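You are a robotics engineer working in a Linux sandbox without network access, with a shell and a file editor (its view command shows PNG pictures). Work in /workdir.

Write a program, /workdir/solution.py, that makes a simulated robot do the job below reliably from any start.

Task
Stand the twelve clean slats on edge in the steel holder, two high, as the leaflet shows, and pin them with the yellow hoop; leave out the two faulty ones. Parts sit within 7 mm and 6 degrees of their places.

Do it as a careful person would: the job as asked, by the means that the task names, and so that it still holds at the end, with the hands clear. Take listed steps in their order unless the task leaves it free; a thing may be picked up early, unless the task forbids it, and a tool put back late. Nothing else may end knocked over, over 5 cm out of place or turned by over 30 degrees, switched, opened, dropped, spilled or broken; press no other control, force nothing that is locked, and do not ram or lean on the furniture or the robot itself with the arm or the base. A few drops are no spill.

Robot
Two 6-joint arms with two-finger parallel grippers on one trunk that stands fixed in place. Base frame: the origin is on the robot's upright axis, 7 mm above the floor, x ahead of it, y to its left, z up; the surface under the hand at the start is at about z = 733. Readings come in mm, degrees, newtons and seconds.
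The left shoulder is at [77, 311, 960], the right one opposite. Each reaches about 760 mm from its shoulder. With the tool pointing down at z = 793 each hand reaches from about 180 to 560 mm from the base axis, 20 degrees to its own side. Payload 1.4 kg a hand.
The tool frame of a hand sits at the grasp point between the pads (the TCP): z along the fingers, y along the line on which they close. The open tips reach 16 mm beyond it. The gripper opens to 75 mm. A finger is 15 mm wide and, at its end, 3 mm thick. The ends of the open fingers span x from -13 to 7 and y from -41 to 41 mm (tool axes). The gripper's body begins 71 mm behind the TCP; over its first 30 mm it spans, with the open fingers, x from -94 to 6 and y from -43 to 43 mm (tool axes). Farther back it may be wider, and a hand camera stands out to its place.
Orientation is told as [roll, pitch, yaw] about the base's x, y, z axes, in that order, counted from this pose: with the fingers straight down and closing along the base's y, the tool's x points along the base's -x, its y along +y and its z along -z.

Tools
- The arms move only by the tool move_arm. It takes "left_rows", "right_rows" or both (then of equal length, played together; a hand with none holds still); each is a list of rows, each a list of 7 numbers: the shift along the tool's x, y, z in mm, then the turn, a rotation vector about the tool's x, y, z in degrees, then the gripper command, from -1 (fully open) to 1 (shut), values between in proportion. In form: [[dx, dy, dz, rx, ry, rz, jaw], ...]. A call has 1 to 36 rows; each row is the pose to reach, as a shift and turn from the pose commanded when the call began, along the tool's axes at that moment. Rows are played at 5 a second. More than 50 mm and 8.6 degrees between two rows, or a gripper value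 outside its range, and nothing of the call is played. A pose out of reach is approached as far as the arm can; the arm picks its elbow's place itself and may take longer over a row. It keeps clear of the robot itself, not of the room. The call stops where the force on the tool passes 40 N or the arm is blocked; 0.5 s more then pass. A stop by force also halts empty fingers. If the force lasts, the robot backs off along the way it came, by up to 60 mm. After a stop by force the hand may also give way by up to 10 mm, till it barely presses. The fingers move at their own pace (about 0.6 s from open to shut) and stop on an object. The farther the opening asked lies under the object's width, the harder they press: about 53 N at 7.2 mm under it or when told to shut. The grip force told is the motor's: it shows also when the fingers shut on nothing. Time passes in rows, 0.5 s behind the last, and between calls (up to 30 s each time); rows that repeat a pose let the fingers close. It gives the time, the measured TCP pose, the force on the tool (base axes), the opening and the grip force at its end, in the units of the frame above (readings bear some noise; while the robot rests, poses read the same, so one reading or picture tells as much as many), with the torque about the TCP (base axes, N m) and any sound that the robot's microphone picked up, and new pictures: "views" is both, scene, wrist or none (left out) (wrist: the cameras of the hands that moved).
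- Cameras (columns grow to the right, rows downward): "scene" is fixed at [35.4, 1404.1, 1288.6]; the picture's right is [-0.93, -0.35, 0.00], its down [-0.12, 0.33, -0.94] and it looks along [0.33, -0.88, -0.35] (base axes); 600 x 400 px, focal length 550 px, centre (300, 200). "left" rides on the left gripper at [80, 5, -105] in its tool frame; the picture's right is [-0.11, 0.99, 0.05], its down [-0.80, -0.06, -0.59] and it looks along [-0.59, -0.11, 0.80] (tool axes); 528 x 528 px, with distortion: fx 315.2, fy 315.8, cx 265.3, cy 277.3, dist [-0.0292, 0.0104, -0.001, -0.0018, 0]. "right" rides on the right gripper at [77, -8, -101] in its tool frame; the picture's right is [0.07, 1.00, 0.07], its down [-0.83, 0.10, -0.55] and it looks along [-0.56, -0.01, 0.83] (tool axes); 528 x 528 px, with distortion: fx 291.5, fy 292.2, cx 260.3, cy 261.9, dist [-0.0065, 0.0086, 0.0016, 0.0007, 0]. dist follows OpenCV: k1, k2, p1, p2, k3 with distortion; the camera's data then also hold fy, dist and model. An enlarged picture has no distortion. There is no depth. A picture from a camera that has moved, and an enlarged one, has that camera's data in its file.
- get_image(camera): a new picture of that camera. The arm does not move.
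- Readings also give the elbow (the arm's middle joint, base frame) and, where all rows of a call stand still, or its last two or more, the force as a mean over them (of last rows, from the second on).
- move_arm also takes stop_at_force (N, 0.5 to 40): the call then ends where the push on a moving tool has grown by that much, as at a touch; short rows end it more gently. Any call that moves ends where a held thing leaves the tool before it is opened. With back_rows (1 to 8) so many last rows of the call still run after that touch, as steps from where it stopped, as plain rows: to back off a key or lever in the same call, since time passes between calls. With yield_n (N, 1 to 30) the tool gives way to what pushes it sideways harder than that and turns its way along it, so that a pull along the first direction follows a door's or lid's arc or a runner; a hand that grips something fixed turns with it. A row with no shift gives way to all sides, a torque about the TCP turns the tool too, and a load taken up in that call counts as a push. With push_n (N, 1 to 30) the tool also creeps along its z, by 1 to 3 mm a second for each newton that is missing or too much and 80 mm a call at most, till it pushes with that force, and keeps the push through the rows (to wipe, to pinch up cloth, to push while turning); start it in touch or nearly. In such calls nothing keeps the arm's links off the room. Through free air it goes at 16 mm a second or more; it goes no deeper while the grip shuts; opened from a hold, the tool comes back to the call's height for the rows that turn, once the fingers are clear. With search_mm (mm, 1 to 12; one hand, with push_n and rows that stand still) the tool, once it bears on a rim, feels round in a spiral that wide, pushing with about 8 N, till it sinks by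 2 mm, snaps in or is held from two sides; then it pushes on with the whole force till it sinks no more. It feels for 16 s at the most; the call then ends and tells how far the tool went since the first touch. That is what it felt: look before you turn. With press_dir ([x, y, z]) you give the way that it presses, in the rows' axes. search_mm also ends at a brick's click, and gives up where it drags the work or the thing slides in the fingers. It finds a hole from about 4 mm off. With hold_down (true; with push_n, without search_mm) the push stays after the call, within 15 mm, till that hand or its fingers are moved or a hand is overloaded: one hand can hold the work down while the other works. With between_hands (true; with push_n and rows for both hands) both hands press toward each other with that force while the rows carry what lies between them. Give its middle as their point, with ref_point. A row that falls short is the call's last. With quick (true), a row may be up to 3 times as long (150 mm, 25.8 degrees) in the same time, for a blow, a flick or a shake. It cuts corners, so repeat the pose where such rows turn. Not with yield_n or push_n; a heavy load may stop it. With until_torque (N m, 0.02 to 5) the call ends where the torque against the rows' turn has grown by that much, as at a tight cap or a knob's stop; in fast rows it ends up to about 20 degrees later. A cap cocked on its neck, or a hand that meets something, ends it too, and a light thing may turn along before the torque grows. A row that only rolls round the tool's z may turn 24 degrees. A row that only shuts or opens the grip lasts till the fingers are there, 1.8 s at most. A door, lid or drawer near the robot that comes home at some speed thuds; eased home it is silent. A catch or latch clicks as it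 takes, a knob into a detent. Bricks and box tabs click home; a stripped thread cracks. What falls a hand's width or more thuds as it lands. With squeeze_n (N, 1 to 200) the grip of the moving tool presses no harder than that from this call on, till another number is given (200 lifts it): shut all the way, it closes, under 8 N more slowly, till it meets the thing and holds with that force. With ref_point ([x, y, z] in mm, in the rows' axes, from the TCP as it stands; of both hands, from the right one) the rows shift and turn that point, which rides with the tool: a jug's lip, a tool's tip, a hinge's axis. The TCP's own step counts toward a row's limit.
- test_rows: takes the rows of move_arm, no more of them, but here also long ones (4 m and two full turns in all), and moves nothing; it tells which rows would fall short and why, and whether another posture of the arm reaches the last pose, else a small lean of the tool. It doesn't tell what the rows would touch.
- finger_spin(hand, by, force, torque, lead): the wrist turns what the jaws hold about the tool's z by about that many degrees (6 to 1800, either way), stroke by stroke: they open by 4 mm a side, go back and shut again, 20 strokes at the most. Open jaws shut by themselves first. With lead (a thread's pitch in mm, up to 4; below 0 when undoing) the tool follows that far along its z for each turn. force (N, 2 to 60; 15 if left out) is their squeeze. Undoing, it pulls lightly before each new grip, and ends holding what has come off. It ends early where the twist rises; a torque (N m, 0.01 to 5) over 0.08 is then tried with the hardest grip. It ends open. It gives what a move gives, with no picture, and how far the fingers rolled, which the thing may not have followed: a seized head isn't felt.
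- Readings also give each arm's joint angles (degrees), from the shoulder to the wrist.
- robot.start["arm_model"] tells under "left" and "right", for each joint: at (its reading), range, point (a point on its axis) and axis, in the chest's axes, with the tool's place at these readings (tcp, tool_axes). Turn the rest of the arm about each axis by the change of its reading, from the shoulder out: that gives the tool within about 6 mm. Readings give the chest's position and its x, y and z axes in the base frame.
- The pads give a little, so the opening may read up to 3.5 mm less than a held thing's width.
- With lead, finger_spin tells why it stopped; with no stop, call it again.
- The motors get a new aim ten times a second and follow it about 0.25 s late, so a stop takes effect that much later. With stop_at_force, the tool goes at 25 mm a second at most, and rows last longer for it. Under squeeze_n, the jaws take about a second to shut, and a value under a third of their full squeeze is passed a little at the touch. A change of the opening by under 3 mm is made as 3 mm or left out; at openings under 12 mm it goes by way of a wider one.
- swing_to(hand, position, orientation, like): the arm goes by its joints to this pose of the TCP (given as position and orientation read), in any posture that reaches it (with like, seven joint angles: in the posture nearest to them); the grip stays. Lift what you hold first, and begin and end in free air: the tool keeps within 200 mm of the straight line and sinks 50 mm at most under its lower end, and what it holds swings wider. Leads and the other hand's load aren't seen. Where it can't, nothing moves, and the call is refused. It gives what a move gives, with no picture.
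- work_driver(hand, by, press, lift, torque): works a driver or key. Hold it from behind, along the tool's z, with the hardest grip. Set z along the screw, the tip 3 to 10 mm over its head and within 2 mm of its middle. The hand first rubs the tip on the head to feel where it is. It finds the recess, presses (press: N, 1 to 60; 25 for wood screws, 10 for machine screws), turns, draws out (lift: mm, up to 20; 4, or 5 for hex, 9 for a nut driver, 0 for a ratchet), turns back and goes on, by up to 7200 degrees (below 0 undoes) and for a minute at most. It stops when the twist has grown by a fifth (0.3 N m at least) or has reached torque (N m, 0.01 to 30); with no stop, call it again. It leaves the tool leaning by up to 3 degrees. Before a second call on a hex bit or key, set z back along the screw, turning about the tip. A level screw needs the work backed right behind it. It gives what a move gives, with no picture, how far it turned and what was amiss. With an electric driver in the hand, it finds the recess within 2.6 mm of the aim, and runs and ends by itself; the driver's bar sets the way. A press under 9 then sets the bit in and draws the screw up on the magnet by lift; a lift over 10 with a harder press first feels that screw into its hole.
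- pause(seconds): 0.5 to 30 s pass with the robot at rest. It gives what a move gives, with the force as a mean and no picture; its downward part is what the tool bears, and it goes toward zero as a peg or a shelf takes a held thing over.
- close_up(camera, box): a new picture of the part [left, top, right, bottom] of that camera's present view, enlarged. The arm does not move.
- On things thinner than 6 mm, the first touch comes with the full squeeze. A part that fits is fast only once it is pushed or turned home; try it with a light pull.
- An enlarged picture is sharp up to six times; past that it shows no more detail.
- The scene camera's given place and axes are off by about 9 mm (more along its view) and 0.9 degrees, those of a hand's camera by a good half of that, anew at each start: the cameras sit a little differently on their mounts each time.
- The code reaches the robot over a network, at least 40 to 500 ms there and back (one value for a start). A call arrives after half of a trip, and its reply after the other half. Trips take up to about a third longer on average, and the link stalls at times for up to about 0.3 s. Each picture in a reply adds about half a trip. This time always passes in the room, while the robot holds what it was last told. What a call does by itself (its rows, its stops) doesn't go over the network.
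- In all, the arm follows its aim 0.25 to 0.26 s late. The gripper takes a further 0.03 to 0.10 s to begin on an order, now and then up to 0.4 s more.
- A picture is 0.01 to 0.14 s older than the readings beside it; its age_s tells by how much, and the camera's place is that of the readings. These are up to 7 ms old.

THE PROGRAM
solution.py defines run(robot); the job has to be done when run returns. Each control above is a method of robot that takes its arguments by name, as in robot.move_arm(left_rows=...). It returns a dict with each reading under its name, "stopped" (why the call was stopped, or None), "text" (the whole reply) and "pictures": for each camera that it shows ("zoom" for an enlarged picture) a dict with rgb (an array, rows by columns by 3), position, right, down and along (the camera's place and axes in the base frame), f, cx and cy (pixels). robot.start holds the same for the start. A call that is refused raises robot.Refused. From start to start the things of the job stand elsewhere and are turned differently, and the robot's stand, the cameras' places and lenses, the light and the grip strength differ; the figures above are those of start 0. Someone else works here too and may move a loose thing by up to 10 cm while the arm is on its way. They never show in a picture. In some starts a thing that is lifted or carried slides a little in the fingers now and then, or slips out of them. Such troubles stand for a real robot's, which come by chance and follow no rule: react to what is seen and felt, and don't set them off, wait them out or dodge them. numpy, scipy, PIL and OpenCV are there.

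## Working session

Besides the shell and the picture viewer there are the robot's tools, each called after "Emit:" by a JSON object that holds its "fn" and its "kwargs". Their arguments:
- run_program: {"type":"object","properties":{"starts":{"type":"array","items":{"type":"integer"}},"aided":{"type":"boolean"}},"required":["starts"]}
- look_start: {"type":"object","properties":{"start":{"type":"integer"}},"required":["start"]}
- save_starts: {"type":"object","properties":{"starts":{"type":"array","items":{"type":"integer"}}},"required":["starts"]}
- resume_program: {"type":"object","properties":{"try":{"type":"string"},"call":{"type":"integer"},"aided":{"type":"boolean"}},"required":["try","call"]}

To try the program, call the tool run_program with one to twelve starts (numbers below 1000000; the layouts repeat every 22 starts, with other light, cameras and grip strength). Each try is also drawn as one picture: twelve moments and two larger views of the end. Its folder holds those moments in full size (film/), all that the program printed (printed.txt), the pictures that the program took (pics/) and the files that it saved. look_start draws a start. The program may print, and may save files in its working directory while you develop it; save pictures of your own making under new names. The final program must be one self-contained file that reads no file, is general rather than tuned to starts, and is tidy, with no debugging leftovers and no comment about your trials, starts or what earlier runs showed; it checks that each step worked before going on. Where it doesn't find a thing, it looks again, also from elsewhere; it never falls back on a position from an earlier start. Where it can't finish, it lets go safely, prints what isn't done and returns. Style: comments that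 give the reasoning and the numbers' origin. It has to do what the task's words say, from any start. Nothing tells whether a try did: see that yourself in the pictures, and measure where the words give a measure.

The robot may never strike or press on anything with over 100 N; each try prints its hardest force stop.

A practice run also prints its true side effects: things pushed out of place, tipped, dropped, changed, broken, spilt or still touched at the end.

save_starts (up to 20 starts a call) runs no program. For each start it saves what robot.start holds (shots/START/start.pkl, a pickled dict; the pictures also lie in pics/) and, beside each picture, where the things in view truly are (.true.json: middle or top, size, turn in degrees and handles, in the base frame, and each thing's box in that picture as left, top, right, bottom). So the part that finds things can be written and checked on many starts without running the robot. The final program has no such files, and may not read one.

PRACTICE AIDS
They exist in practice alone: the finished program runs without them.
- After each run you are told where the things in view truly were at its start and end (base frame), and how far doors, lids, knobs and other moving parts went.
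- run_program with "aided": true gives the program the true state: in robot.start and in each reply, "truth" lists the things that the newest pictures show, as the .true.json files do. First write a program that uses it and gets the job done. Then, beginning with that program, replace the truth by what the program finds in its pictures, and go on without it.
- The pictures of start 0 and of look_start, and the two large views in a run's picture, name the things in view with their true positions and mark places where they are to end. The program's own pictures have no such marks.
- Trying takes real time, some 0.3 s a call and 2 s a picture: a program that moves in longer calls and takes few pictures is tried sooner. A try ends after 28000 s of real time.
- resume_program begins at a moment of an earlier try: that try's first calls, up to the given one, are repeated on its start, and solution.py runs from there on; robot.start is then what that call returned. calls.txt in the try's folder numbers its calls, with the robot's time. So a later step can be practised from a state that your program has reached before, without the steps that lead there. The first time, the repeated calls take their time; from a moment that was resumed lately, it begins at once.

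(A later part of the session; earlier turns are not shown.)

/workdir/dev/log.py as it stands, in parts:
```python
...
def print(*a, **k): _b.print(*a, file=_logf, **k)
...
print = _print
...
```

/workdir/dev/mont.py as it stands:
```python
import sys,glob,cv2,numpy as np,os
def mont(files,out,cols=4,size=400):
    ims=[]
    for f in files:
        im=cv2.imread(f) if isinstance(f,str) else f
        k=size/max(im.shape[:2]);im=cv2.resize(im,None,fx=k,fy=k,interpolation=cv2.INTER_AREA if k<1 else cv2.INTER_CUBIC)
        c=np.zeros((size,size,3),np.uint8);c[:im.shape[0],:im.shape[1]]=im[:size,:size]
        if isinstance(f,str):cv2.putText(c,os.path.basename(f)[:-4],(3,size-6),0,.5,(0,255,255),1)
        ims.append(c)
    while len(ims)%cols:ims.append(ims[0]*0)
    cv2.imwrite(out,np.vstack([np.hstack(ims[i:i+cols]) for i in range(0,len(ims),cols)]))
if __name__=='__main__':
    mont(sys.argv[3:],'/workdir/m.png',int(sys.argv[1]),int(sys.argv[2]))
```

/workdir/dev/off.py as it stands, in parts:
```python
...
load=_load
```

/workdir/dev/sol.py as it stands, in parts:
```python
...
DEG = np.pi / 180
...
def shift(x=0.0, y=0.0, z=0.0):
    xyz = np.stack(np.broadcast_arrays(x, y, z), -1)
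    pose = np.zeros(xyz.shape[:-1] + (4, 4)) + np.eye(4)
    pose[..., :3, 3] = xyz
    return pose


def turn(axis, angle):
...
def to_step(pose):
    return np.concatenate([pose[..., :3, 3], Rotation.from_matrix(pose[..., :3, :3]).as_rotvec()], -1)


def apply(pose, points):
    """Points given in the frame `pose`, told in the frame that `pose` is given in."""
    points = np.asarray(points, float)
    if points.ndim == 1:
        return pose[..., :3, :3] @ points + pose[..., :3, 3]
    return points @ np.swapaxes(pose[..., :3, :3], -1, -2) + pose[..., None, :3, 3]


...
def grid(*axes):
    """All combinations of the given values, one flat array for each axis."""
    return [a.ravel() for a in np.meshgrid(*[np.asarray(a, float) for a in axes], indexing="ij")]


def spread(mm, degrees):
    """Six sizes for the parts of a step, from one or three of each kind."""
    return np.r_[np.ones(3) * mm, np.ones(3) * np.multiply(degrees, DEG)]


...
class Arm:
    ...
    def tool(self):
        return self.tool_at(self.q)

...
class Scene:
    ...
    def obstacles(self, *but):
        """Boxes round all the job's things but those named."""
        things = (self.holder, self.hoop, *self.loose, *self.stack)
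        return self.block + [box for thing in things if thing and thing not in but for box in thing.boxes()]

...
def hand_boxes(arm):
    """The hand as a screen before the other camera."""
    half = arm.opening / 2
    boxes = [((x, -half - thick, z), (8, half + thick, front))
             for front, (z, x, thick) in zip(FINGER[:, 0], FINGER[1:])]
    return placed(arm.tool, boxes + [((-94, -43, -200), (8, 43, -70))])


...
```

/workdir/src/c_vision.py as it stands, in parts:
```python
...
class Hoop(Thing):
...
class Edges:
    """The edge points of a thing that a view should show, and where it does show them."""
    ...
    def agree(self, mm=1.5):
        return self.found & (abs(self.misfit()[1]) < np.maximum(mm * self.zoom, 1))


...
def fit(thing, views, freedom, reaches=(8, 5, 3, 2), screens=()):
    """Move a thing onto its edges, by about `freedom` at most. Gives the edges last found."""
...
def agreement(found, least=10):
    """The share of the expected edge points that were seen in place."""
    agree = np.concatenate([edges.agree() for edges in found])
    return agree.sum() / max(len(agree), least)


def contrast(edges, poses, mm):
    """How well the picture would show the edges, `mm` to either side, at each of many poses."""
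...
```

Emit:
{"fn": "run_program", "kwargs": {"starts": [1124,1136,1142,1128,1129,1122,1123,1125,1126,1127,1140,1143]}}

```text
start 1124: the program ran to its end; ended at 856 s after 454 calls; force stops 0; side effects: none; picture: runs/031_start1124/film.png
truly, at the start (base frame, mm): clean slat middle [386.0, 219.0, 740.0], turned 14.0 degrees; clean slat middle [351.0, 313.0, 740.0], turned 14.0 degrees; clean slat middle [315.0, 472.0, 740.0], turned 5.0 degrees; clean slat middle [430.0, 569.0, 740.0], turned 8.0 degrees; clean slat middle [249.0, 665.0, 740.0], turned 2.0 degrees; clean slat middle [468.0, -98.0, 740.0], turned 10.0 degrees; clean slat middle [470.0, -175.0, 740.0], turned 6.0 degrees; clean slat middle [490.0, -263.0, 740.0], turned 15.0 degrees; clean slat middle [504.0, -419.0, 740.0], turned 7.0 degrees; clean slat middle [745.0, -455.0, 740.0], turned -156.0 degrees; clean slat middle [615.0, 193.0, 740.0], turned 95.0 degrees; clean slat middle [711.0, -160.0, 740.0], turned -81.0 degrees; yellow keeper hoop middle [383.0, 162.0, 819.0], turned -77.0 degrees; blue-grey slat middle [330.0, 381.0, 740.0], turned 14.0 degrees; knot-ridden slat middle [509.0, -334.0, 740.0], turned 12.0 degrees
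truly, at the end (base frame, mm): clean slat middle [421.0, -10.0, 784.0], turned 13.0 degrees; clean slat middle [413.0, 29.0, 831.0], turned 13.0 degrees; clean slat middle [417.0, 10.0, 831.0], turned 13.0 degrees; clean slat middle [422.0, -10.0, 831.0], turned -167.0 degrees; clean slat middle [400.0, 86.0, 784.0], turned 13.0 degrees; clean slat middle [400.0, 86.0, 831.0], turned 13.0 degrees; clean slat middle [404.0, 67.0, 831.0], turned -167.0 degrees; clean slat middle [409.0, 48.0, 831.0], turned -167.0 degrees; yellow keeper hoop middle [425.0, -26.0, 820.0], turned -77.0 degrees; blue-grey slat middle [330.0, 381.0, 740.0], turned 14.0 degrees; knot-ridden slat middle [505.0, -336.0, 740.0], turned 12.0 degrees
Done: twelve slats stand in the holder, pinned. 
real 714 cpu 53

start 1136: the program ran to its end; ended at 933 s after 478 calls; force stops 0; side effects: none; picture: runs/031_start1136/film.png
truly, at the start (base frame, mm): clean slat middle [466.0, 117.0, 748.0], turned -12.0 degrees; clean slat middle [470.0, 202.0, 748.0], turned -11.0 degrees; clean slat middle [490.0, 350.0, 748.0], turned -10.0 degrees; clean slat middle [569.0, 426.0, 748.0], turned -10.0 degrees; clean slat middle [518.0, 570.0, 748.0], turned -6.0 degrees; clean slat middle [376.0, -212.0, 748.0], turned -16.0 degrees; clean slat middle [372.0, -292.0, 748.0], turned -14.0 degrees; clean slat middle [334.0, -376.0, 748.0], turned -13.0 degrees; clean slat middle [277.0, -547.0, 748.0], turned 4.0 degrees; clean slat middle [323.0, -684.0, 748.0], turned -13.0 degrees; clean slat middle [694.0, 147.0, 748.0], turned -109.0 degrees; clean slat middle [569.0, -428.0, 748.0], turned -85.0 degrees; yellow keeper hoop middle [449.0, 49.0, 823.0], turned -103.0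 degrees; knot-ridden slat middle [351.0, -454.0, 748.0], turned -13.0 degrees; blue-grey slat middle [494.0, 269.0, 748.0], turned -12.0 degrees
truly, at the end (base frame, mm): clean slat middle [412.0, -122.0, 790.0], turned -13.0 degrees; clean slat middle [420.0, -85.0, 834.0], turned -13.0 degrees; clean slat middle [416.0, -103.0, 834.0], turned -13.0 degrees; clean slat middle [431.0, -30.0, 790.0], turned -13.0 degrees; clean slat middle [428.0, -48.0, 834.0], turned -13.0 degrees; clean slat middle [424.0, -67.0, 834.0], turned -13.0 degrees; clean slat middle [412.0, -121.0, 834.0], turned -13.0 degrees; clean slat middle [432.0, -30.0, 834.0], turned 167.0 degrees; yellow keeper hoop middle [409.0, -136.0, 824.0], turned -103.0 degrees; knot-ridden slat middle [351.0, -454.0, 748.0], turned -13.0 degrees; blue-grey slat middle [488.0, 271.0, 748.0], turned -11.0 degrees
Done: twelve slats stand in the holder, pinned. 
real 752 cpu 54

start 1142: the program ran to its end; ended at 1014 s after 468 calls; force stops 0; side effects: none; picture: runs/031_start1142/film.png
truly, at the start (base frame, mm): clean slat middle [478.0, 331.0, 754.0], turned -4.0 degrees; clean slat middle [441.0, 424.0, 754.0], turned 4.0 degrees; clean slat middle [344.0, 580.0, 754.0], turned 5.0 degrees; clean slat middle [400.0, 673.0, 754.0], turned -4.0 degrees; clean slat middle [410.0, 787.0, 754.0], turned 164.0 degrees; clean slat middle [441.0, 31.0, 754.0], turned -1.0 degrees; clean slat middle [528.0, -49.0, 754.0], turned 2.0 degrees; clean slat middle [423.0, -135.0, 754.0], turned -7.0 degrees; clean slat middle [432.0, -342.0, 754.0], turned -7.0 degrees; clean slat middle [417.0, -425.0, 754.0], turned 0.0 degrees; clean slat middle [678.0, 596.0, 754.0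], turned -55.0 degrees; clean slat middle [771.0, -272.0, 754.0], turned 85.0 degrees; yellow keeper hoop middle [414.0, 278.0, 827.0], turned -87.0 degrees; knot-ridden slat middle [459.0, -225.0, 754.0], turned -3.0 degrees; blue-grey slat middle [396.0, 507.0, 754.0], turned 4.0 degrees
truly, at the end (base frame, mm): clean slat middle [426.0, 106.0, 795.0], turned 3.0 degrees; clean slat middle [424.0, 143.0, 838.0], turned 3.0 degrees; clean slat middle [425.0, 125.0, 838.0], turned 3.0 degrees; clean slat middle [421.0, 197.0, 795.0], turned 3.0 degrees; clean slat middle [421.0, 197.0, 838.0], turned 3.0 degrees; clean slat middle [422.0, 179.0, 838.0], turned 3.0 degrees; clean slat middle [426.0, 107.0, 838.0], turned 3.0 degrees; clean slat middle [423.0, 161.0, 838.0], turned 3.0 degrees; yellow keeper hoop middle [427.0, 92.0, 828.0], turned -87.0 degrees; blue-grey slat middle [396.0, 507.0, 754.0], turned 4.0 degrees; knot-ridden slat middle [459.0, -225.0, 754.0], turned -3.0 degrees
Done: twelve slats stand in the holder, pinned. 
real 768 cpu 45

start 1128: the program ran to its end; ended at 1140 s after 532 calls; force stops 0; side effects: none; picture: runs/031_start1128/film.png
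truly, at the start (base frame, mm): clean slat middle [434.0, 364.0, 746.0], turned 8.0 degrees; clean slat middle [398.0, 449.0, 746.0], turned 13.0 degrees; clean slat middle [391.0, 608.0, 746.0], turned 17.0 degrees; clean slat middle [387.0, 694.0, 746.0], turned 18.0 degrees; clean slat middle [369.0, 762.0, 746.0], turned 16.0 degrees; clean slat middle [466.0, 26.0, 746.0], turned 14.0 degrees; clean slat middle [477.0, -59.0, 746.0], turned 9.0 degrees; clean slat middle [471.0, -133.0, 746.0], turned 5.0 degrees; clean slat middle [540.0, -285.0, 746.0], turned 13.0 degrees; clean slat middle [699.0, -371.0, 746.0], turned 11.0 degrees; clean slat middle [648.0, 576.0, 746.0], turned -78.0 degrees; clean slat middle [765.0, -118.0, 746.0], turned -62.0 degrees; yellow keeper hoop middle [455.0, 306.0, 823.0], turned -82.0 degrees; knot-ridden slat middle [539.0, -199.0, 746.0], turned 7.0 degrees; blue-grey slat middle [420.0, 528.0, 746.0], turned 9.0 degrees
truly, at the end (base frame, mm): clean slat middle [477.0, 151.0, 789.0], turned 8.0 degrees; clean slat middle [474.0, 170.0, 789.0], turned 8.0 degrees; clean slat middle [479.0, 132.0, 789.0], turned 8.0 degrees; clean slat middle [474.0, 171.0, 835.0], turned 8.0 degrees; clean slat middle [477.0, 152.0, 835.0], turned 8.0 degrees; clean slat middle [466.0, 228.0, 789.0], turned 8.0 degrees; clean slat middle [468.0, 209.0, 789.0], turned 8.0 degrees; clean slat middle [471.0, 190.0, 789.0], turned 8.0 degrees; clean slat middle [466.0, 228.0, 835.0], turned 8.0 degrees; clean slat middle [468.0, 209.0, 835.0], turned 8.0 degrees; clean slat middle [479.0, 132.0, 835.0], turned 8.0 degrees; clean slat middle [471.0, 190.0, 835.0], turned -172.0 degrees; yellow keeper hoop middle [481.0, 117.0, 824.0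], turned -82.0 degrees; blue-grey slat middle [421.0, 529.0, 746.0], turned 9.0 degrees; knot-ridden slat middle [538.0, -199.0, 746.0], turned 7.0 degrees
Done: twelve slats stand in the holder, pinned. 
real 839 cpu 53

start 1129: the program ran to its end; ended at 1024 s after 472 calls; force stops 0; side effects: none; picture: runs/031_start1129/film.png
truly, at the start (base frame, mm): clean slat middle [452.0, 99.0, 750.0], turned 3.0 degrees; clean slat middle [479.0, 198.0, 750.0], turned 2.0 degrees; clean slat middle [463.0, 343.0, 750.0], turned 3.0 degrees; clean slat middle [506.0, 435.0, 750.0], turned -8.0 degrees; clean slat middle [517.0, 517.0, 750.0], turned -178.0 degrees; clean slat middle [450.0, -221.0, 750.0], turned 3.0 degrees; clean slat middle [451.0, -318.0, 750.0], turned -10.0 degrees; clean slat middle [442.0, -400.0, 750.0], turned -4.0 degrees; clean slat middle [548.0, -704.0, 750.0], turned -21.0 degrees; clean slat middle [499.0, -546.0, 750.0], turned 178.0 degrees; clean slat middle [672.0, 89.0, 750.0], turned -90.0 degrees; clean slat middle [681.0, -380.0, 750.0], turned -95.0 degrees; yellow keeper hoop middle [467.0, 45.0, 821.0], turned -93.0 degrees; knot-ridden slat middle [448.0, -469.0, 750.0], turned -3.0 degrees; blue-grey slat middle [475.0, 274.0, 750.0], turned 5.0 degrees
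truly, at the end (base frame, mm): clean slat middle [460.0, -129.0, 790.0], turned -3.0 degrees; clean slat middle [461.0, -92.0, 832.0], turned -3.0 degrees; clean slat middle [461.0, -109.0, 832.0], turned 177.0 degrees; clean slat middle [464.0, -39.0, 790.0], turned -3.0 degrees; clean slat middle [464.0, -56.0, 832.0], turned -3.0 degrees; clean slat middle [464.0, -38.0, 832.0], turned 177.0 degrees; clean slat middle [459.0, -127.0, 832.0], turned -3.0 degrees; clean slat middle [463.0, -74.0, 832.0], turned 177.0 degrees; yellow keeper hoop middle [459.0, -144.0, 822.0], turned -93.0 degrees; knot-ridden slat middle [448.0, -469.0, 750.0], turned -3.0 degrees; blue-grey slat middle [475.0, 274.0, 750.0], turned 5.0 degrees
Done: twelve slats stand in the holder, pinned. 
real 775 cpu 46

start 1122: the program ran to its end; ended at 1223 s after 696 calls; force stops 0; side effects: none; picture: runs/031_start1122/film.png
truly, at the start (base frame, mm): clean slat middle [461.0, 176.0, 742.0], turned -7.0 degrees; clean slat middle [492.0, 266.0, 742.0], turned 3.0 degrees; clean slat middle [518.0, 409.0, 742.0], turned -7.0 degrees; clean slat middle [572.0, 521.0, 742.0], turned 2.0 degrees; clean slat middle [533.0, 618.0, 742.0], turned 1.0 degrees; clean slat middle [414.0, -125.0, 742.0], turned -5.0 degrees; clean slat middle [357.0, -212.0, 742.0], turned 7.0 degrees; clean slat middle [356.0, -304.0, 742.0], turned -3.0 degrees; clean slat middle [390.0, -490.0, 742.0], turned -24.0 degrees; clean slat middle [319.0, -574.0, 742.0], turned -15.0 degrees; clean slat middle [697.0, 283.0, 742.0], turned -93.0 degrees; clean slat middle [631.0, -150.0, 742.0], turned 79.0 degrees; yellow keeper hoop middle [444.0, 128.0, 816.0], turned -99.0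 degrees; knot-ridden slat middle [382.0, -380.0, 742.0], turned -9.0 degrees; blue-grey slat middle [474.0, 351.0, 742.0], turned -8.0 degrees
truly, at the end (base frame, mm): clean slat middle [420.0, -43.0, 784.0], turned -9.0 degrees; clean slat middle [426.0, -7.0, 827.0], turned -9.0 degrees; clean slat middle [423.0, -25.0, 827.0], turned -9.0 degrees; clean slat middle [433.0, 47.0, 784.0], turned -9.0 degrees; clean slat middle [431.0, 29.0, 827.0], turned -9.0 degrees; clean slat middle [428.0, 11.0, 827.0], turned -9.0 degrees; clean slat middle [419.0, -43.0, 827.0], turned 171.0 degrees; clean slat middle [434.0, 47.0, 827.0], turned 171.0 degrees; yellow keeper hoop middle [418.0, -58.0, 817.0], turned -98.0 degrees; knot-ridden slat middle [382.0, -380.0, 742.0], turned -9.0 degrees; blue-grey slat middle [475.0, 350.0, 742.0], turned -8.0 degrees
Mishap: the left hand can't reach [435. -58. 917.] pin>insert_hoop>settle>line
Done: twelve slats stand in the holder, pinned. 
real 1015 cpu 63

start 1123: the program ran to its end; ended at 924 s after 524 calls; force stops 0; side effects: none; picture: runs/031_start1123/film.png
truly, at the start (base frame, mm): clean slat middle [450.0, 266.0, 745.0], turned 6.0 degrees; clean slat middle [386.0, 355.0, 745.0], turned 6.0 degrees; clean slat middle [379.0, 503.0, 745.0], turned 2.0 degrees; clean slat middle [414.0, 595.0, 745.0], turned 12.0 degrees; clean slat middle [449.0, 711.0, 745.0], turned 174.0 degrees; clean slat middle [481.0, -85.0, 745.0], turned 3.0 degrees; clean slat middle [448.0, -157.0, 745.0], turned 7.0 degrees; clean slat middle [501.0, -244.0, 745.0], turned 5.0 degrees; clean slat middle [478.0, -387.0, 745.0], turned 5.0 degrees; clean slat middle [464.0, -500.0, 745.0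], turned 3.0 degrees; clean slat middle [683.0, 524.0, 745.0], turned -70.0 degrees; clean slat middle [696.0, -185.0, 745.0], turned -92.0 degrees; yellow keeper hoop middle [444.0, 200.0, 822.0], turned -86.0 degrees; blue-grey slat middle [425.0, 424.0, 745.0], turned 5.0 degrees; knot-ridden slat middle [491.0, -310.0, 745.0], turned 3.0 degrees
truly, at the end (base frame, mm): clean slat middle [453.0, 63.0, 789.0], turned 4.0 degrees; clean slat middle [454.0, 44.0, 789.0], turned 4.0 degrees; clean slat middle [456.0, 25.0, 789.0], turned 4.0 degrees; clean slat middle [453.0, 63.0, 834.0], turned 4.0 degrees; clean slat middle [454.0, 44.0, 834.0], turned -176.0 degrees; clean slat middle [449.0, 121.0, 789.0], turned 4.0 degrees; clean slat middle [450.0, 101.0, 789.0], turned 4.0 degrees; clean slat middle [452.0, 82.0, 789.0], turned 4.0 degrees; clean slat middle [448.0, 121.0, 834.0], turned 4.0 degrees; clean slat middle [450.0, 101.0, 834.0], turned 4.0 degrees; clean slat middle [455.0, 25.0, 834.0], turned -176.0 degrees; clean slat middle [451.0, 82.0, 834.0], turned 4.0 degrees; yellow keeper hoop middle [456.0, 9.0, 823.0], turned -86.0 degrees; blue-grey slat middle [421.0, 422.0, 745.0], turned 4.0 degrees; knot-ridden slat middle [492.0, -308.0, 745.0], turned 3.0 degrees
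Done: twelve slats stand in the holder, pinned. 
real 731 cpu 48

start 1125: the program ran to its end; ended at 1012 s after 556 calls; force stops 0; side effects: none; picture: runs/031_start1125/film.png
truly, at the start (base frame, mm): clean slat middle [482.0, 185.0, 752.0], turned 0.0 degrees; clean slat middle [474.0, 264.0, 752.0], turned -1.0 degrees; clean slat middle [514.0, 415.0, 752.0], turned 5.0 degrees; clean slat middle [502.0, 492.0, 752.0], turned 0.0 degrees; clean slat middle [494.0, 611.0, 752.0], turned 162.0 degrees; clean slat middle [500.0, -164.0, 752.0], turned -5.0 degrees; clean slat middle [502.0, -240.0, 752.0], turned -2.0 degrees; clean slat middle [490.0, -330.0, 752.0], turned 1.0 degrees; clean slat middle [560.0, -489.0, 752.0], turned -1.0 degrees; clean slat middle [469.0, -613.0, 752.0], turned -177.0 degrees; clean slat middle [725.0, 334.0, 752.0], turned -91.0 degrees; clean slat middle [706.0, -87.0, 752.0], turned 96.0 degrees; yellow keeper hoop middle [496.0, 115.0, 830.0], turned -89.0 degrees; blue-grey slat middle [489.0, 340.0, 752.0], turned 2.0 degrees; knot-ridden slat middle [516.0, -405.0, 752.0], turned 4.0 degrees
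truly, at the end (base frame, mm): clean slat middle [498.0, -22.0, 796.0], turned 1.0 degrees; clean slat middle [498.0, -41.0, 796.0], turned 1.0 degrees; clean slat middle [498.0, -60.0, 796.0], turned 1.0 degrees; clean slat middle [497.0, -21.0, 841.0], turned 1.0 degrees; clean slat middle [498.0, -41.0, 841.0], turned 1.0 degrees; clean slat middle [497.0, 37.0, 796.0], turned 1.0 degrees; clean slat middle [497.0, 17.0, 796.0], turned 1.0 degrees; clean slat middle [497.0, -2.0, 796.0], turned 1.0 degrees; clean slat middle [497.0, 37.0, 841.0], turned 1.0 degrees; clean slat middle [497.0, 17.0, 841.0], turned -179.0 degrees; clean slat middle [498.0, -60.0, 841.0], turned -179.0 degrees; clean slat middle [497.0, -2.0, 841.0], turned -179.0 degrees; yellow keeper hoop middle [498.0, -76.0, 831.0], turned -89.0 degrees; blue-grey slat middle [492.0, 339.0, 752.0], turned 1.0 degrees; knot-ridden slat middle [517.0, -405.0, 752.0], turned 4.0 degrees
Done: twelve slats stand in the holder, pinned. 
real 775 cpu 58

start 1126: the program ran to its end; ended at 1175 s after 617 calls; force stops 0; side effects: none; picture: runs/031_start1126/film.png
truly, at the start (base frame, mm): clean slat middle [498.0, 213.0, 754.0], turned -2.0 degrees; clean slat middle [478.0, 289.0, 754.0], turned 0.0 degrees; clean slat middle [486.0, 437.0, 754.0], turned 0.0 degrees; clean slat middle [508.0, 534.0, 754.0], turned 9.0 degrees; clean slat middle [531.0, 642.0, 754.0], turned -175.0 degrees; clean slat middle [484.0, -161.0, 754.0], turned 3.0 degrees; clean slat middle [485.0, -227.0, 754.0], turned 2.0 degrees; clean slat middle [507.0, -295.0, 754.0], turned 4.0 degrees; clean slat middle [467.0, -455.0, 754.0], turned -8.0 degrees; clean slat middle [509.0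, -572.0, 754.0], turned 14.0 degrees; clean slat middle [743.0, 358.0, 754.0], turned -90.0 degrees; clean slat middle [706.0, -233.0, 754.0], turned -86.0 degrees; yellow keeper hoop middle [485.0, 138.0, 832.0], turned -90.0 degrees; knot-ridden slat middle [496.0, -373.0, 754.0], turned -1.0 degrees; blue-grey slat middle [483.0, 363.0, 754.0], turned 1.0 degrees
truly, at the end (base frame, mm): clean slat middle [484.0, 1.0, 798.0], turned 0.0 degrees; clean slat middle [484.0, -18.0, 798.0], turned 0.0 degrees; clean slat middle [484.0, -38.0, 798.0], turned 0.0 degrees; clean slat middle [484.0, 2.0, 844.0], turned 0.0 degrees; clean slat middle [484.0, -18.0, 844.0], turned 180.0 degrees; clean slat middle [484.0, 60.0, 798.0], turned 0.0 degrees; clean slat middle [485.0, 41.0, 798.0], turned 0.0 degrees; clean slat middle [484.0, 21.0, 798.0], turned 0.0 degrees; clean slat middle [484.0, 60.0, 844.0], turned 0.0 degrees; clean slat middle [485.0, 41.0, 844.0], turned 0.0 degrees; clean slat middle [484.0, -37.0, 844.0], turned 0.0 degrees; clean slat middle [485.0, 21.0, 844.0], turned 0.0 degrees; yellow keeper hoop middle [484.0, -54.0, 833.0], turned -90.0 degrees; blue-grey slat middle [485.0, 362.0, 754.0], turned 1.0 degrees; knot-ridden slat middle [499.0, -371.0, 754.0], turned -1.0 degrees
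Done: twelve slats stand in the holder, pinned. 
real 863 cpu 53

start 1127: the program ran to its end; ended at 1108 s after 581 calls; force stops 0; side effects: none; picture: runs/031_start1127/film.png
truly, at the start (base frame, mm): clean slat middle [453.0, 290.0, 749.0], turned 1.0 degrees; clean slat middle [456.0, 370.0, 749.0], turned 3.0 degrees; clean slat middle [454.0, 517.0, 749.0], turned -2.0 degrees; clean slat middle [458.0, 632.0, 749.0], turned -2.0 degrees; clean slat middle [433.0, 733.0, 749.0], turned -175.0 degrees; clean slat middle [444.0, -45.0, 749.0], turned -1.0 degrees; clean slat middle [442.0, -124.0, 749.0], turned -2.0 degrees; clean slat middle [456.0, -206.0, 749.0], turned -8.0 degrees; clean slat middle [447.0, -382.0, 749.0], turned 0.0 degrees; clean slat middle [505.0, -470.0, 749.0], turned 11.0 degrees; clean slat middle [674.0, 375.0, 749.0], turned -83.0 degrees; clean slat middle [705.0, -200.0, 749.0], turned -87.0 degrees; yellow keeper hoop middle [462.0, 211.0, 830.0], turned -88.0 degrees; knot-ridden slat middle [500.0, -300.0, 749.0], turned -2.0 degrees; blue-grey slat middle [452.0, 436.0, 749.0], turned 2.0 degrees
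truly, at the end (base frame, mm): clean slat middle [466.0, 33.0, 794.0], turned 2.0 degrees; clean slat middle [465.0, 74.0, 842.0], turned 2.0 degrees; clean slat middle [465.0, 54.0, 842.0], turned -178.0 degrees; clean slat middle [463.0, 134.0, 794.0], turned 2.0 degrees; clean slat middle [463.0, 134.0, 842.0], turned 2.0 degrees; clean slat middle [463.0, 114.0, 842.0], turned 2.0 degrees; clean slat middle [466.0, 33.0, 842.0], turned -178.0 degrees; clean slat middle [464.0, 94.0, 842.0], turned 2.0 degrees; yellow keeper hoop middle [466.0, 17.0, 831.0], turned -88.0 degrees; blue-grey slat middle [454.0, 437.0, 749.0], turned 2.0 degrees; knot-ridden slat middle [499.0, -297.0, 749.0], turned -2.0 degrees
Done: twelve slats stand in the holder, pinned. 
real 870 cpu 57

start 1140: the program ran to its end; ended at 1274 s after 576 calls; force stops 0; side effects: none; picture: runs/031_start1140/film.png
truly, at the start (base frame, mm): clean slat middle [526.0, 198.0, 754.0], turned -6.0 degrees; clean slat middle [551.0, 267.0, 754.0], turned -4.0 degrees; clean slat middle [533.0, 436.0, 754.0], turned -13.0 degrees; clean slat middle [555.0, 511.0, 754.0], turned -10.0 degrees; clean slat middle [585.0, 622.0, 754.0], turned -5.0 degrees; clean slat middle [464.0, -162.0, 754.0], turned 179.0 degrees; clean slat middle [493.0, -240.0, 754.0], turned 3.0 degrees; clean slat middle [466.0, -313.0, 754.0], turned -1.0 degrees; clean slat middle [440.0, -456.0, 754.0], turned -1.0 degrees; clean slat middle [426.0, -578.0, 754.0], turned 5.0 degrees; clean slat middle [758.0, 329.0, 754.0], turned -83.0 degrees; clean slat middle [715.0, -315.0, 754.0], turned -103.0 degrees; yellow keeper hoop middle [507.0, 126.0, 831.0], turned -94.0 degrees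; knot-ridden slat middle [486.0, -385.0, 754.0], turned -5.0 degrees; blue-grey slat middle [518.0, 351.0, 754.0], turned -3.0 degrees
truly, at the end (base frame, mm): clean slat middle [495.0, -49.0, 797.0], turned -3.0 degrees; clean slat middle [498.0, -10.0, 842.0], turned -4.0 degrees; clean slat middle [496.0, -29.0, 842.0], turned -4.0 degrees; clean slat middle [500.0, 47.0, 797.0], turned 176.0 degrees; clean slat middle [501.0, 47.0, 842.0], turned -4.0 degrees; clean slat middle [500.0, 28.0, 842.0], turned -4.0 degrees; clean slat middle [495.0, -48.0, 842.0], turned -4.0 degrees; clean slat middle [499.0, 9.0, 842.0], turned 176.0 degrees; yellow keeper hoop middle [494.0, -64.0, 832.0], turned -94.0 degrees; knot-ridden slat middle [487.0, -386.0, 754.0], turned -5.0 degrees; blue-grey slat middle [516.0, 352.0, 754.0], turned -3.0 degrees
Done: twelve slats stand in the holder, pinned. 
real 947 cpu 54

start 1143: the program ran to its end; ended at 1156 s after 534 calls; force stops 0; side effects: none; picture: runs/031_start1143/film.png
truly, at the start (base frame, mm): clean slat middle [439.0, 171.0, 753.0], turned -7.0 degrees; clean slat middle [432.0, 247.0, 753.0], turned -2.0 degrees; clean slat middle [424.0, 406.0, 753.0], turned 5.0 degrees; clean slat middle [450.0, 521.0, 753.0], turned -7.0 degrees; clean slat middle [476.0, 627.0, 753.0], turned 10.0 degrees; clean slat middle [453.0, -170.0, 753.0], turned -13.0 degrees; clean slat middle [417.0, -259.0, 753.0], turned -1.0 degrees; clean slat middle [414.0, -330.0, 753.0], turned 0.0 degrees; clean slat middle [431.0, -510.0, 753.0], turned -17.0 degrees; clean slat middle [400.0, -604.0, 753.0], turned 166.0 degrees; clean slat middle [657.0, 221.0, 753.0], turned -91.0 degrees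; clean slat middle [639.0, -357.0, 753.0], turned -95.0 degrees; yellow keeper hoop middle [436.0, 105.0, 831.0], turned -92.0 degrees; knot-ridden slat middle [433.0, -407.0, 753.0], turned -3.0 degrees; blue-grey slat middle [444.0, 329.0, 753.0], turned 1.0 degrees
truly, at the end (base frame, mm): clean slat middle [431.0, -32.0, 797.0], turned -2.0 degrees; clean slat middle [431.0, -52.0, 797.0], turned -2.0 degrees; clean slat middle [430.0, -71.0, 797.0], turned -2.0 degrees; clean slat middle [432.0, -32.0, 843.0], turned -2.0 degrees; clean slat middle [431.0, -51.0, 843.0], turned -2.0 degrees; clean slat middle [433.0, 27.0, 797.0], turned -2.0 degrees; clean slat middle [433.0, 7.0, 797.0], turned -2.0 degrees; clean slat middle [432.0, -12.0, 797.0], turned -2.0 degrees; clean slat middle [433.0, 27.0, 843.0], turned -2.0 degrees; clean slat middle [433.0, 7.0, 843.0], turned 178.0 degrees; clean slat middle [430.0, -71.0, 843.0], turned 178.0 degrees; clean slat middle [432.0, -12.0, 843.0], turned 178.0 degrees; yellow keeper hoop middle [430.0, -87.0, 833.0], turned -92.0 degrees; knot-ridden slat middle [430.0, -406.0, 753.0], turned -3.0 degrees; blue-grey slat middle [443.0, 329.0, 753.0], turned 1.0 degrees
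Done: twelve slats stand in the holder, pinned. 
real 872 cpu 54
```

```bash
cd /workdir; python3 dev/stats.py '031_*' | cut -c1-170; echo; sed -n '/seen 11/,$p' runs/031_start1122/log.txt | cut -c1-190 | tail -32; for s in 1126 1127 1140 1125; do echo $s push $(grep -c push runs/031_start$s/log.txt) upd $(grep -c update runs/031_start$s/log.txt) $(grep -o 'state [0-9]*' runs/031_start$s/log.txt | cut -c7- | tr '\n' ' '); done
```

```text
031_start1122 rakes 1 lower [False, False, True] ends [ -1.3  -0.2 -22.5] tilt [-1.9  0.   0.6]
031_start1123 rakes 2 lower [True] ends [ -0.6  -1.4 -24.3] tilt [-2.  -0.2  0.6]
031_start1124 rakes 1 lower [True] ends [  1.3  -1.  -24.8] tilt [-2.1  0.  -0.4]
031_start1125 rakes 4 lower [True] ends [ -0.5  -0.3 -24.3] tilt [-2.  -0.   1.2]
031_start1126 rakes 2 lower [True] ends [ -0.7  -2.1 -24.6] tilt [-2.3 -0.  -0. ]
031_start1127 rakes 2 lower [False, False, True] ends [  1.2  -1.3 -24.8] tilt [-1.6 -0.  -0.3]
031_start1128 rakes 3 lower [True] ends [  0.1  -2.  -24. ] tilt [-1.9 -0.1  0.1]
031_start1129 rakes 2 lower [True] ends [ -0.7  -0.9 -22.5] tilt [-0.2 -0.  -0.1]
031_start1136 rakes 1 lower [True] ends [ -0.1  -2.2 -22.9] tilt [-2.1 -0.1 -0.4]
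031_start1140 rakes 2 lower [True] ends [ -0.8  -1.8 -24.2] tilt [-2.  -0.   0.1]
031_start1142 rakes 2 lower [True] ends [  0.6  -1.9 -22.9] tilt [-2.  -0.  -0.2]
031_start1143 rakes 2 lower [True] ends [  1.5  -1.5 -24.3] tilt [-1.9 -0.1  0.2]
giver 144 max [8.5 0.2 4.3 0.2 6.9 0.2] p95 [5.68 0.1  3.2  0.2  3.28 0.1 ] share [0.64 0.7  0.8  0.93] n [25. 31. 37.]
taker 144 max [6.1 0.3 5.7 0.2 7.7 0.3] p95 [3.95 0.3  2.3  0.1  2.65 0.1 ] share [0.51 0.57 0.65 0.77] n [49. 67. 71.]
   031_start1122 160 [1.7, -0.0, 0.5, -0.0, 0.1, -0.0, 37.0, 71.0, 17.5]
   031_start1123 360 [2.1, 0.0, -1.1, -0.0, -0.5, -0.0, 35.0, 69.0, 18.6]
   031_start1126 125 [2.7, -0.0, 1.8, -0.0, 7.7, 0.0, 46.0, 68.0, 19.2]
   031_start1126 513 [5.2, 0.0, 3.2, 0.0, -6.9, -0.0, 24.0, 25.0, 45.8]
   031_start1129 282 [1.0, 0.0, 0.3, 0.0, 0.2, -0.0, 37.0, 64.0, 17.1]
   031_start1129 315 [0.9, 0.0, 0.9, -0.0, 0.1, -0.0, 36.0, 66.0, 17.1]
   031_start1136 306 [0.5, 0.1, -0.8, 0.0, 0.0, -0.0, 39.0, 66.0, 18.0]
   031_start1140 312 [0.8, -0.0, 1.0, -0.0, -4.7, 0.0, 34.0, 35.0, 44.5]
   031_start1142 218 [3.8, 0.0, 0.3, -0.0, -4.6, -0.0, 33.0, 36.0, 42.1]
   031_start1142 343 [2.2, -0.0, -0.2, 0.0, 4.6, -0.1, 65.0, 71.0, 17.5]
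seen 201 min [ 0.   -5.1  -5.6  -0.6  -0.1  -0.3  -1.2   0.55 26.  ] max [11.   0.8  3.5  0.6  0.2  0.2  1.6  1.  76. ] push 43
sight [-2.3  -1.5  -3.2   0.86 27.  ] [  5.2   2.8   3.    1.  106. ]
4 > # left hand out of reach, approached as far as the arm can: row # (row #: the arm can't take that pose from 
1 > # right hand out of reach, approached as far as the arm can: row # (row #: the arm can't take that pose from

 467   863   hoop right True [ 0.2 -8.7 -1.4  0.6  1.1 -0.3] [(71, 90), (86, 114)] ends [  3.6 -14.   17.5] tilt [-0.2  0.1 -0.2]
 476   875   hoop right True [-0.4  0.1 -4.2 -0.2  0.6 -0.3] [(80, 111), (78, 108)] ends [ 0.1 -7.1 12.7] tilt [-0.8  0.2 -0.4]
 490   897   lower 0 0 False [ 24.3  -1.1 -12.8]
 501   909   hoop right True [-1.8 -0.6 10.  -1.7 -7.7  2.7] [(69, 104), (77, 114)] ends [13.7 -3.2 22.9] tilt [-1.  -6.9  2.9]
 508   918   hoop right True [-1.3  1.5 -8.2  0.7 -5.   2.9] [(80, 114), (74, 110)] ends [15.6  0.2  8.9] tilt [ 0.6 -5.6  2.9]
 514   926   hoop right True [-0.8 -2.7 -4.8  0.5 -6.6  3.2] [(74, 104), (84, 113)] ends [15.6 -2.4  7.2] tilt [ 0.9 -6.5  3. ]
 527   944   lower 0 0 False [ 2.1 -6.2 -2.3]
 538   954   hoop right True [-3.1 -1.3  1.3  0.5 -8.9  4. ] [(77, 113), (72, 104)] ends [14.8 -3.1 14.2] tilt [ 0.6 -8.1  3.8]
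 548   964   hoop right True [ 3.2  0.6  2.7 -0.1 -4.1  2.7] [(68, 102), (69, 111)] ends [15.1 -1.  -0.8] tilt [-0.2 -3.   3.5]
Mishap: the left hand can't reach [435. -58. 917.]
  @ pin>insert_hoop>settle>line
 548   964 RECOVER
 550   970 put down left
 559   990   seen 11 [-3.3  0.4 -0.2  0.1  0.   0.6] 0.97 36
           update gone [] new [] missing 0
           update gone [] new [] missing 0
           fallen 1 [404.1 476.  741.2  87.5   7.4   9.3]
 641  1122   seen 11 [-3.7  0.2  0.1  0.  -0.   0.4] 0.92 36
 641  1122 recovered 12 astray 0 odd [] hoop [404.1 476.  741.2  87.5   7.4   9.3]
[state 641 t=1122.5]
 645  1129   hoop left True [-0.1 -1.1  0.6  0.8  0.2 -0.9] [(88, 114), (114, 114)] ends [-153.7  666.3  -23.5] tilt [87.6 15.1 15.5]
 657  1157   hoop right True [-0.1  0.   0.7  0.1  0.2 -0.3] [(96, 103), (108, 114)] ends [-0.4 -2.5 15.3] tilt [-0.   0.2 -0.1]
 666  1169   lower 0 0 True [  1.   -0.5 -19.1]
 670  1175   hoop right True [-0.4 -0.1  0.5  0.2  0.4  0.7] [(86, 100), (91, 91)] ends [ -0.5  -0.1 -18.6] tilt [ 0.1  0.3 -0. ]
 677  1185   hoop right True [-1.3  0.6  0.9 -0.4  0.   0.6] [(88, 92), (79, 85)] ends [ -1.3  -0.2 -22.5] tilt [-1.9  0.   0.6]
 677  1185 pick left [398.1 230.9 740.2] along 0.0 spare 41.1
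 679  1192   sight [ 1.  -0.6 -1. ] 1.0 bend 94
 684  1198  lay [482.4 351.4 740.2]
           update gone [] new [(array([483.6, 350.9]), 0.47)] missing 0
Done: twelve slats stand in the holder, pinned.
  @ 
real 1015 cpu 63
1126 push 12 upd 6 79 107 142 169 197 224 261 288 323 394 437 481 539
1127 push 1 upd 6 79 105 130 156 184 210 238 263 289 335 363 397 443
1140 push 8 upd 6 79 107 143 175 208 241 276 303 330 374 409 437 495
1125 push 3 upd 8 79 103 130 156 186 213 240 265 290 363 397 436 483
```

```bash
cd /workdir; d=runs/031_start1122; python3 dev/mont.py 4 380 $d/ov0467h_?.jpg $d/ov0476h_?.jpg $d/ov0501h_?.jpg $d/ov0514h_?.jpg; grep -B3 -A1 '^ 467' $d/log.txt | cut -c1-170; sed -n '450,492p' $d/calls.txt | cut -c1-110 | awk '{printf "%s | ", $0}'; echo; grep -E 'hoop|lower' runs/031_start1127/log.txt | cut -c1-170 | tail -n +2
```

```text
[state 444 t=823.8]
 446   825   seen 5 [-2.5  0.4 -0.2 -0.   0.   0.7] 1.0 26
 450   830   hoop left True [ 0.4 -0.1  0.7 -0.2  0.1 -0.2] [(84, 88), (88, 88)] ends [ -3.6 190.  -23.5] tilt [-0.2  0.1  0.5]
 467   863   hoop right True [ 0.2 -8.7 -1.4  0.6  1.1 -0.3] [(71, 90), (86, 114)] ends [  3.6 -14.   17.5] tilt [-0.2  0.1 -0.2]
 476   875   hoop right True [-0.4  0.1 -4.2 -0.2  0.6 -0.3] [(80, 111), (78, 108)] ends [ 0.1 -7.1 12.7] tilt [-0.8  0.2 -0.4]
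450 830.5 s close_up | 451 836.8 s move_arm | 452 838.1 s move_arm | 453 839.5 s move_arm | 454 842.1 s move_arm | 455 844.9 s move_arm | 456 847.1 s move_arm | 457 847.9 s move_arm | 458 848.7 s move_arm | 459 849.4 s move_arm | 460 850.2 s move_arm | 461 851.0 s move_arm | 462 851.8 s move_arm | 463 854.0 s move_arm | 464 854.1 s close_up | 465 862.0 s move_arm | 466 863.1 s move_arm | 467 863.2 s close_up | 468 864.4 s move_arm | 469 865.2 s move_arm | 470 866.0 s move_arm | 471 866.8 s move_arm | 472 867.5 s move_arm | 473 870.0 s move_arm | 474 870.0 s close_up | 475 874.7 s move_arm | 476 874.7 s close_up | 477 875.9 s move_arm | 478 876.7 s move_arm | 479 877.5 s move_arm | 480 878.2 s move_arm | 481 879.1 s move_arm | 482 879.8 s move_arm | 483 880.6 s move_arm | 484 881.4 s move_arm | 485 882.1 s move_arm | 486 883.9 s move_arm | 487 885.9 s move_arm | 488 889.7 s move_arm | 489 894.9 s move_arm | 490 896.8 s move_arm | 491 898.4 s move_arm | 492 899.4 s move_arm | 
 449   901   hoop left True [ 1.   0.3 -0.6 -0.   0.  -0.2] [(71, 84), (84, 84)] ends [  5.1 196.2 -26.3] tilt [-0.   0.  -0.8]
 466   936   hoop right True [-2.5 -7.5 -4.  -0.   0.7 -0.3] [(89, 114), (81, 113)] ends [ -1.6 -12.4  13.6] tilt [-0.3  0.1 -0.5]
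 472   944   hoop right True [-0.3  2.3  3.5 -0.4  0.1 -0.2] [(83, 114), (40, 98)] ends [-1.5 -2.2 17. ] tilt [-0.5  0.3 -0.2]
 483   957   lower 0 0 False [  2.6  -5.5 -11.9]
 494   970   hoop right True [-0.8 -1.8 -1.5 -2.1 -3.6  1.6] [(82, 111), (78, 111)] ends [-0.4 -0.8  1.1] tilt [-0.1 -2.2 -0. ]
 499   978   hoop right True [ 0.4 -0.1 -0.5 -0.1 -0.4 -0.4] [(76, 114), (79, 111)] ends [-0.6 -1.3 10.9] tilt [ 0.4 -0.3  0. ]
 511   992   lower 0 0 False [  4.3 -12.2 -12.1]
 521  1005   hoop right True [-1.   0.1 -6.8  1.5  0.8  0.7] [(96, 114), (77, 114)] ends [-1.6 -1.2  6.3] tilt [1.1 0.7 0.9]
 529  1015   hoop right True [-0.2  0.2 -5.9 -0.   0.1  0.1] [(102, 114), (96, 98)] ends [-3.9 -1.2  9. ] tilt [0.1 0.7 0.6]
 540  1030   lower -2 0 True [  1.9  -1.5 -25.4]
 544  1035   hoop right True [-0.3  1.5  0.3 -0.   0.3 -0.3] [(96, 96), (81, 96)] ends [  0.8  -0.1 -25.1] tilt [-0.3 -0.  -0.6]
 551  1045   hoop right True [ 1.1 -0.6  1.  -0.1 -0.  -0.3] [(82, 96), (96, 96)] ends [  1.2  -1.3 -24.8] tilt [-1.6 -0.  -0.3]
```

View /workdir/m.png

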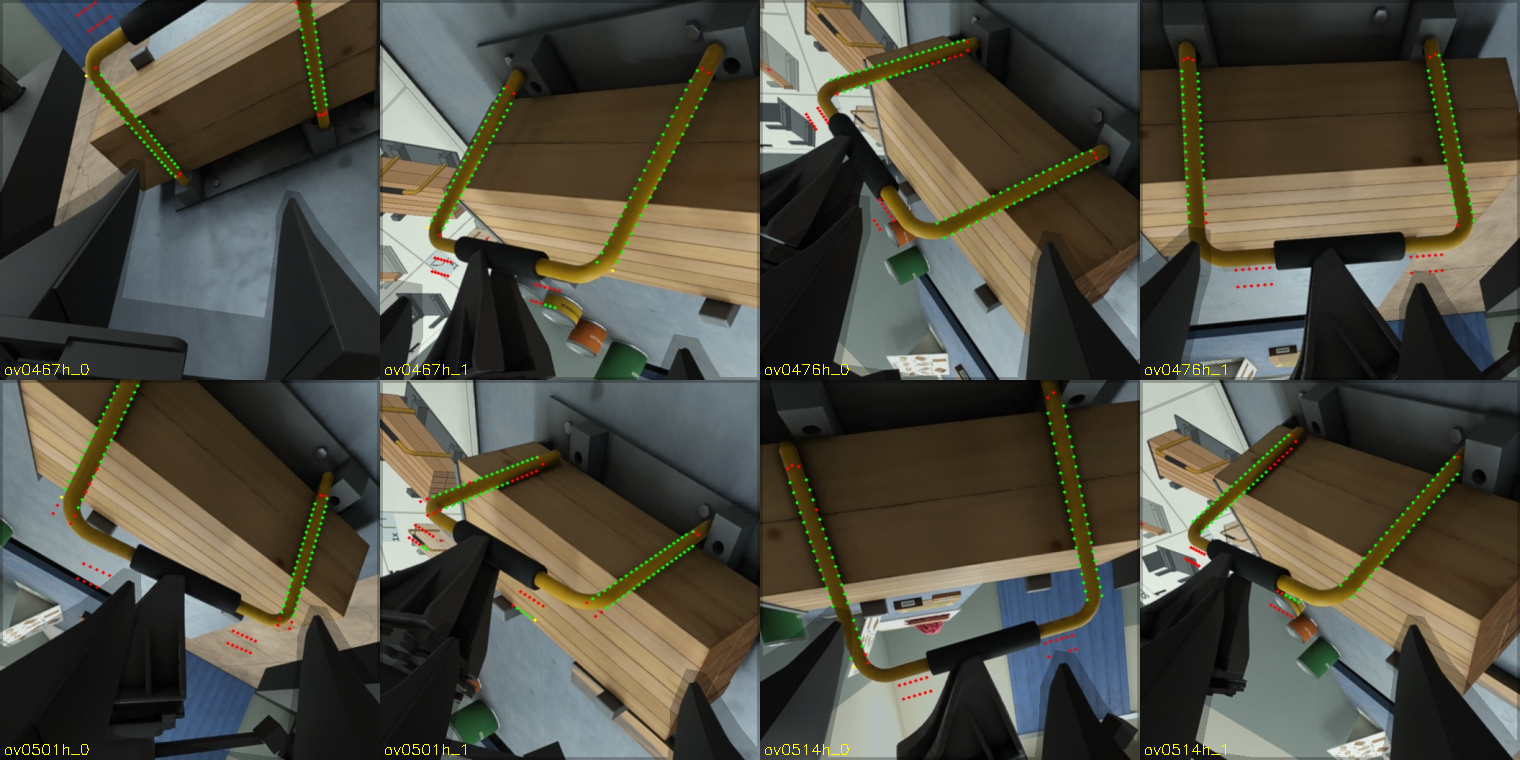

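```bash
cd /workdir/dev; export OMP_NUM_THREADS=1 OPENBLAS_NUM_THREADS=1; cat > k8.py <<'E'
from off import *
def search(thing, views, poses, screens, doubt=0.0):
    score = sum(contrast(Edges(view, thing, screens), poses, 3) for view in views)
    thing.pose = poses[np.argmax(score - doubt)]
def old(sc,arm,pose,views):
    hoop=Hoop(pose,sc.scale);screens=sc.obstacles(sc.hoop)+hand_boxes(arm)
    x, y, z, roll, pitch = grid(np.arange(-12, 13, 4), (-4, 0, 4), (-4, 0, 4), *[np.arange(-12, 13, 1.5) * DEG] * 2)
    search(hoop,views,hoop.pose @ shift(x, y, z) @ turn(Y, pitch) @ turn(X, roll),screens)
    return hoop,fit(hoop, views, spread(4, 3), (5, 3, 2), screens)
def new(sc,arm,pose,views):
    hoop=Hoop(pose,sc.scale);screens=sc.obstacles(sc.hoop)+hand_boxes(arm)
    x, y, roll, pitch = grid(*[np.arange(-20, 21, 4)] * 2, *[np.arange(-15, 16, 1.5) * DEG] * 2)
    search(hoop,views,hoop.pose @ shift(x, y) @ turn(Y, pitch) @ turn(X, roll),screens)
    fit(hoop, views, spread(4, 3), (5, 3), screens)
    search(hoop,views,hoop.pose @ shift(z=np.arange(-24, 25)),screens)
    return hoop,fit(hoop, views, spread(4, 3), (3, 2), screens)
def bar(f):
    a=np.concatenate([e.agree()[abs(e.outward[:,2])>0.3] for e in f]);return f'{a.sum()}/{len(a)}'
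if __name__=='__main__':
  for d in sorted(glob.glob('/workdir/runs/0[23][178]_*'))[int(sys.argv[1])::2]:
    first=True
    for f in sorted(glob.glob(d+'/hoop_*.pkl')):
        sc,arm,b,views=load(f)
        for v in views: v.rgb=v.rgb.astype(np.float32)
        h0,f0=old(sc,arm,b,views);h1,f1=new(sc,arm,b,views)
        e=to_step(inv(h0.pose)@h1.pose)/spread(1,1)
        if (arm.held and first) or abs(e).max()>1 or agreement(f1)<0.75:
            print(f[14:],'DIFF' if abs(e).max()>1 else '',e if abs(e).max()>1 else '',round(agreement(f0),2),round(agreement(f1),2),bar(f0),bar(f1),*(('in',apply(inv(arm.tool),h1.middle),'dir',h1.pose[:3,:3].T@arm.tool[:3,2],arm.opening) if arm.held else ()))
        if arm.held: first=False
E
(python3 k8.py 0 > /tmp/a0 & python3 k8.py 1 > /tmp/a1; wait); cat /tmp/a0 /tmp/a1 | sort | sed 's/_start/_/;s/hoop_//;s/.pkl//'
```

```text
Traceback (most recent call last):
  File "/workdir/dev/k8.py", line 25, in <module>
    h0,f0=old(sc,arm,b,views);h1,f1=new(sc,arm,b,views)
                                    ~~~^^^^^^^^^^^^^^^^
  File "/workdir/dev/k8.py", line 13, in new
    search(hoop,views,hoop.pose @ shift(x, y) @ turn(Y, pitch) @ turn(X, roll),screens)
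    ~~~~~~^^^^^^^^^^^^^^^^^^^^^^^^^^^^^^^^^^^^^^^^^^^^^^^^^^^^^^^^^^^^^^^^^^^^^^^^^^^^^
  File "/workdir/dev/k8.py", line 3, in search
    score = sum(contrast(Edges(view, thing, screens), poses, 3) for view in views)
  File "/workdir/dev/k8.py", line 3, in <genexpr>
    score = sum(contrast(Edges(view, thing, screens), poses, 3) for view in views)
                ~~~~~~~~^^^^^^^^^^^^^^^^^^^^^^^^^^^^^^^^^^^^^^^
  File "<string>", line 685, in contrast
  File "<string>", line 594, in sample
cv2.error: OpenCV(4.12.0) /io/opencv/modules/imgproc/src/imgwarp.cpp:1713: error: (-215:Assertion failed) dst.cols < SHRT_MAX && dst.rows < SHRT_MAX && src.cols < SHRT_MAX && src.rows < SHRT_MAX in function 'remap'

Traceback (most recent call last):
  File "/workdir/dev/k8.py", line 25, in <module>
    h0,f0=old(sc,arm,b,views);h1,f1=new(sc,arm,b,views)
                                    ~~~^^^^^^^^^^^^^^^^
  File "/workdir/dev/k8.py", line 13, in new
    search(hoop,views,hoop.pose @ shift(x, y) @ turn(Y, pitch) @ turn(X, roll),screens)
    ~~~~~~^^^^^^^^^^^^^^^^^^^^^^^^^^^^^^^^^^^^^^^^^^^^^^^^^^^^^^^^^^^^^^^^^^^^^^^^^^^^^
  File "/workdir/dev/k8.py", line 3, in search
    score = sum(contrast(Edges(view, thing, screens), poses, 3) for view in views)
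  File "/workdir/dev/k8.py", line 3, in <genexpr>
    score = sum(contrast(Edges(view, thing, screens), poses, 3) for view in views)
                ~~~~~~~~^^^^^^^^^^^^^^^^^^^^^^^^^^^^^^^^^^^^^^^
  File "<string>", line 685, in contrast
  File "<string>", line 594, in sample
cv2.error: OpenCV(4.12.0) /io/opencv/modules/imgproc/src/imgwarp.cpp:1713: error: (-215:Assertion failed) dst.cols < SHRT_MAX && dst.rows < SHRT_MAX && src.cols < SHRT_MAX && src.rows < SHRT_MAX in function 'remap'
```

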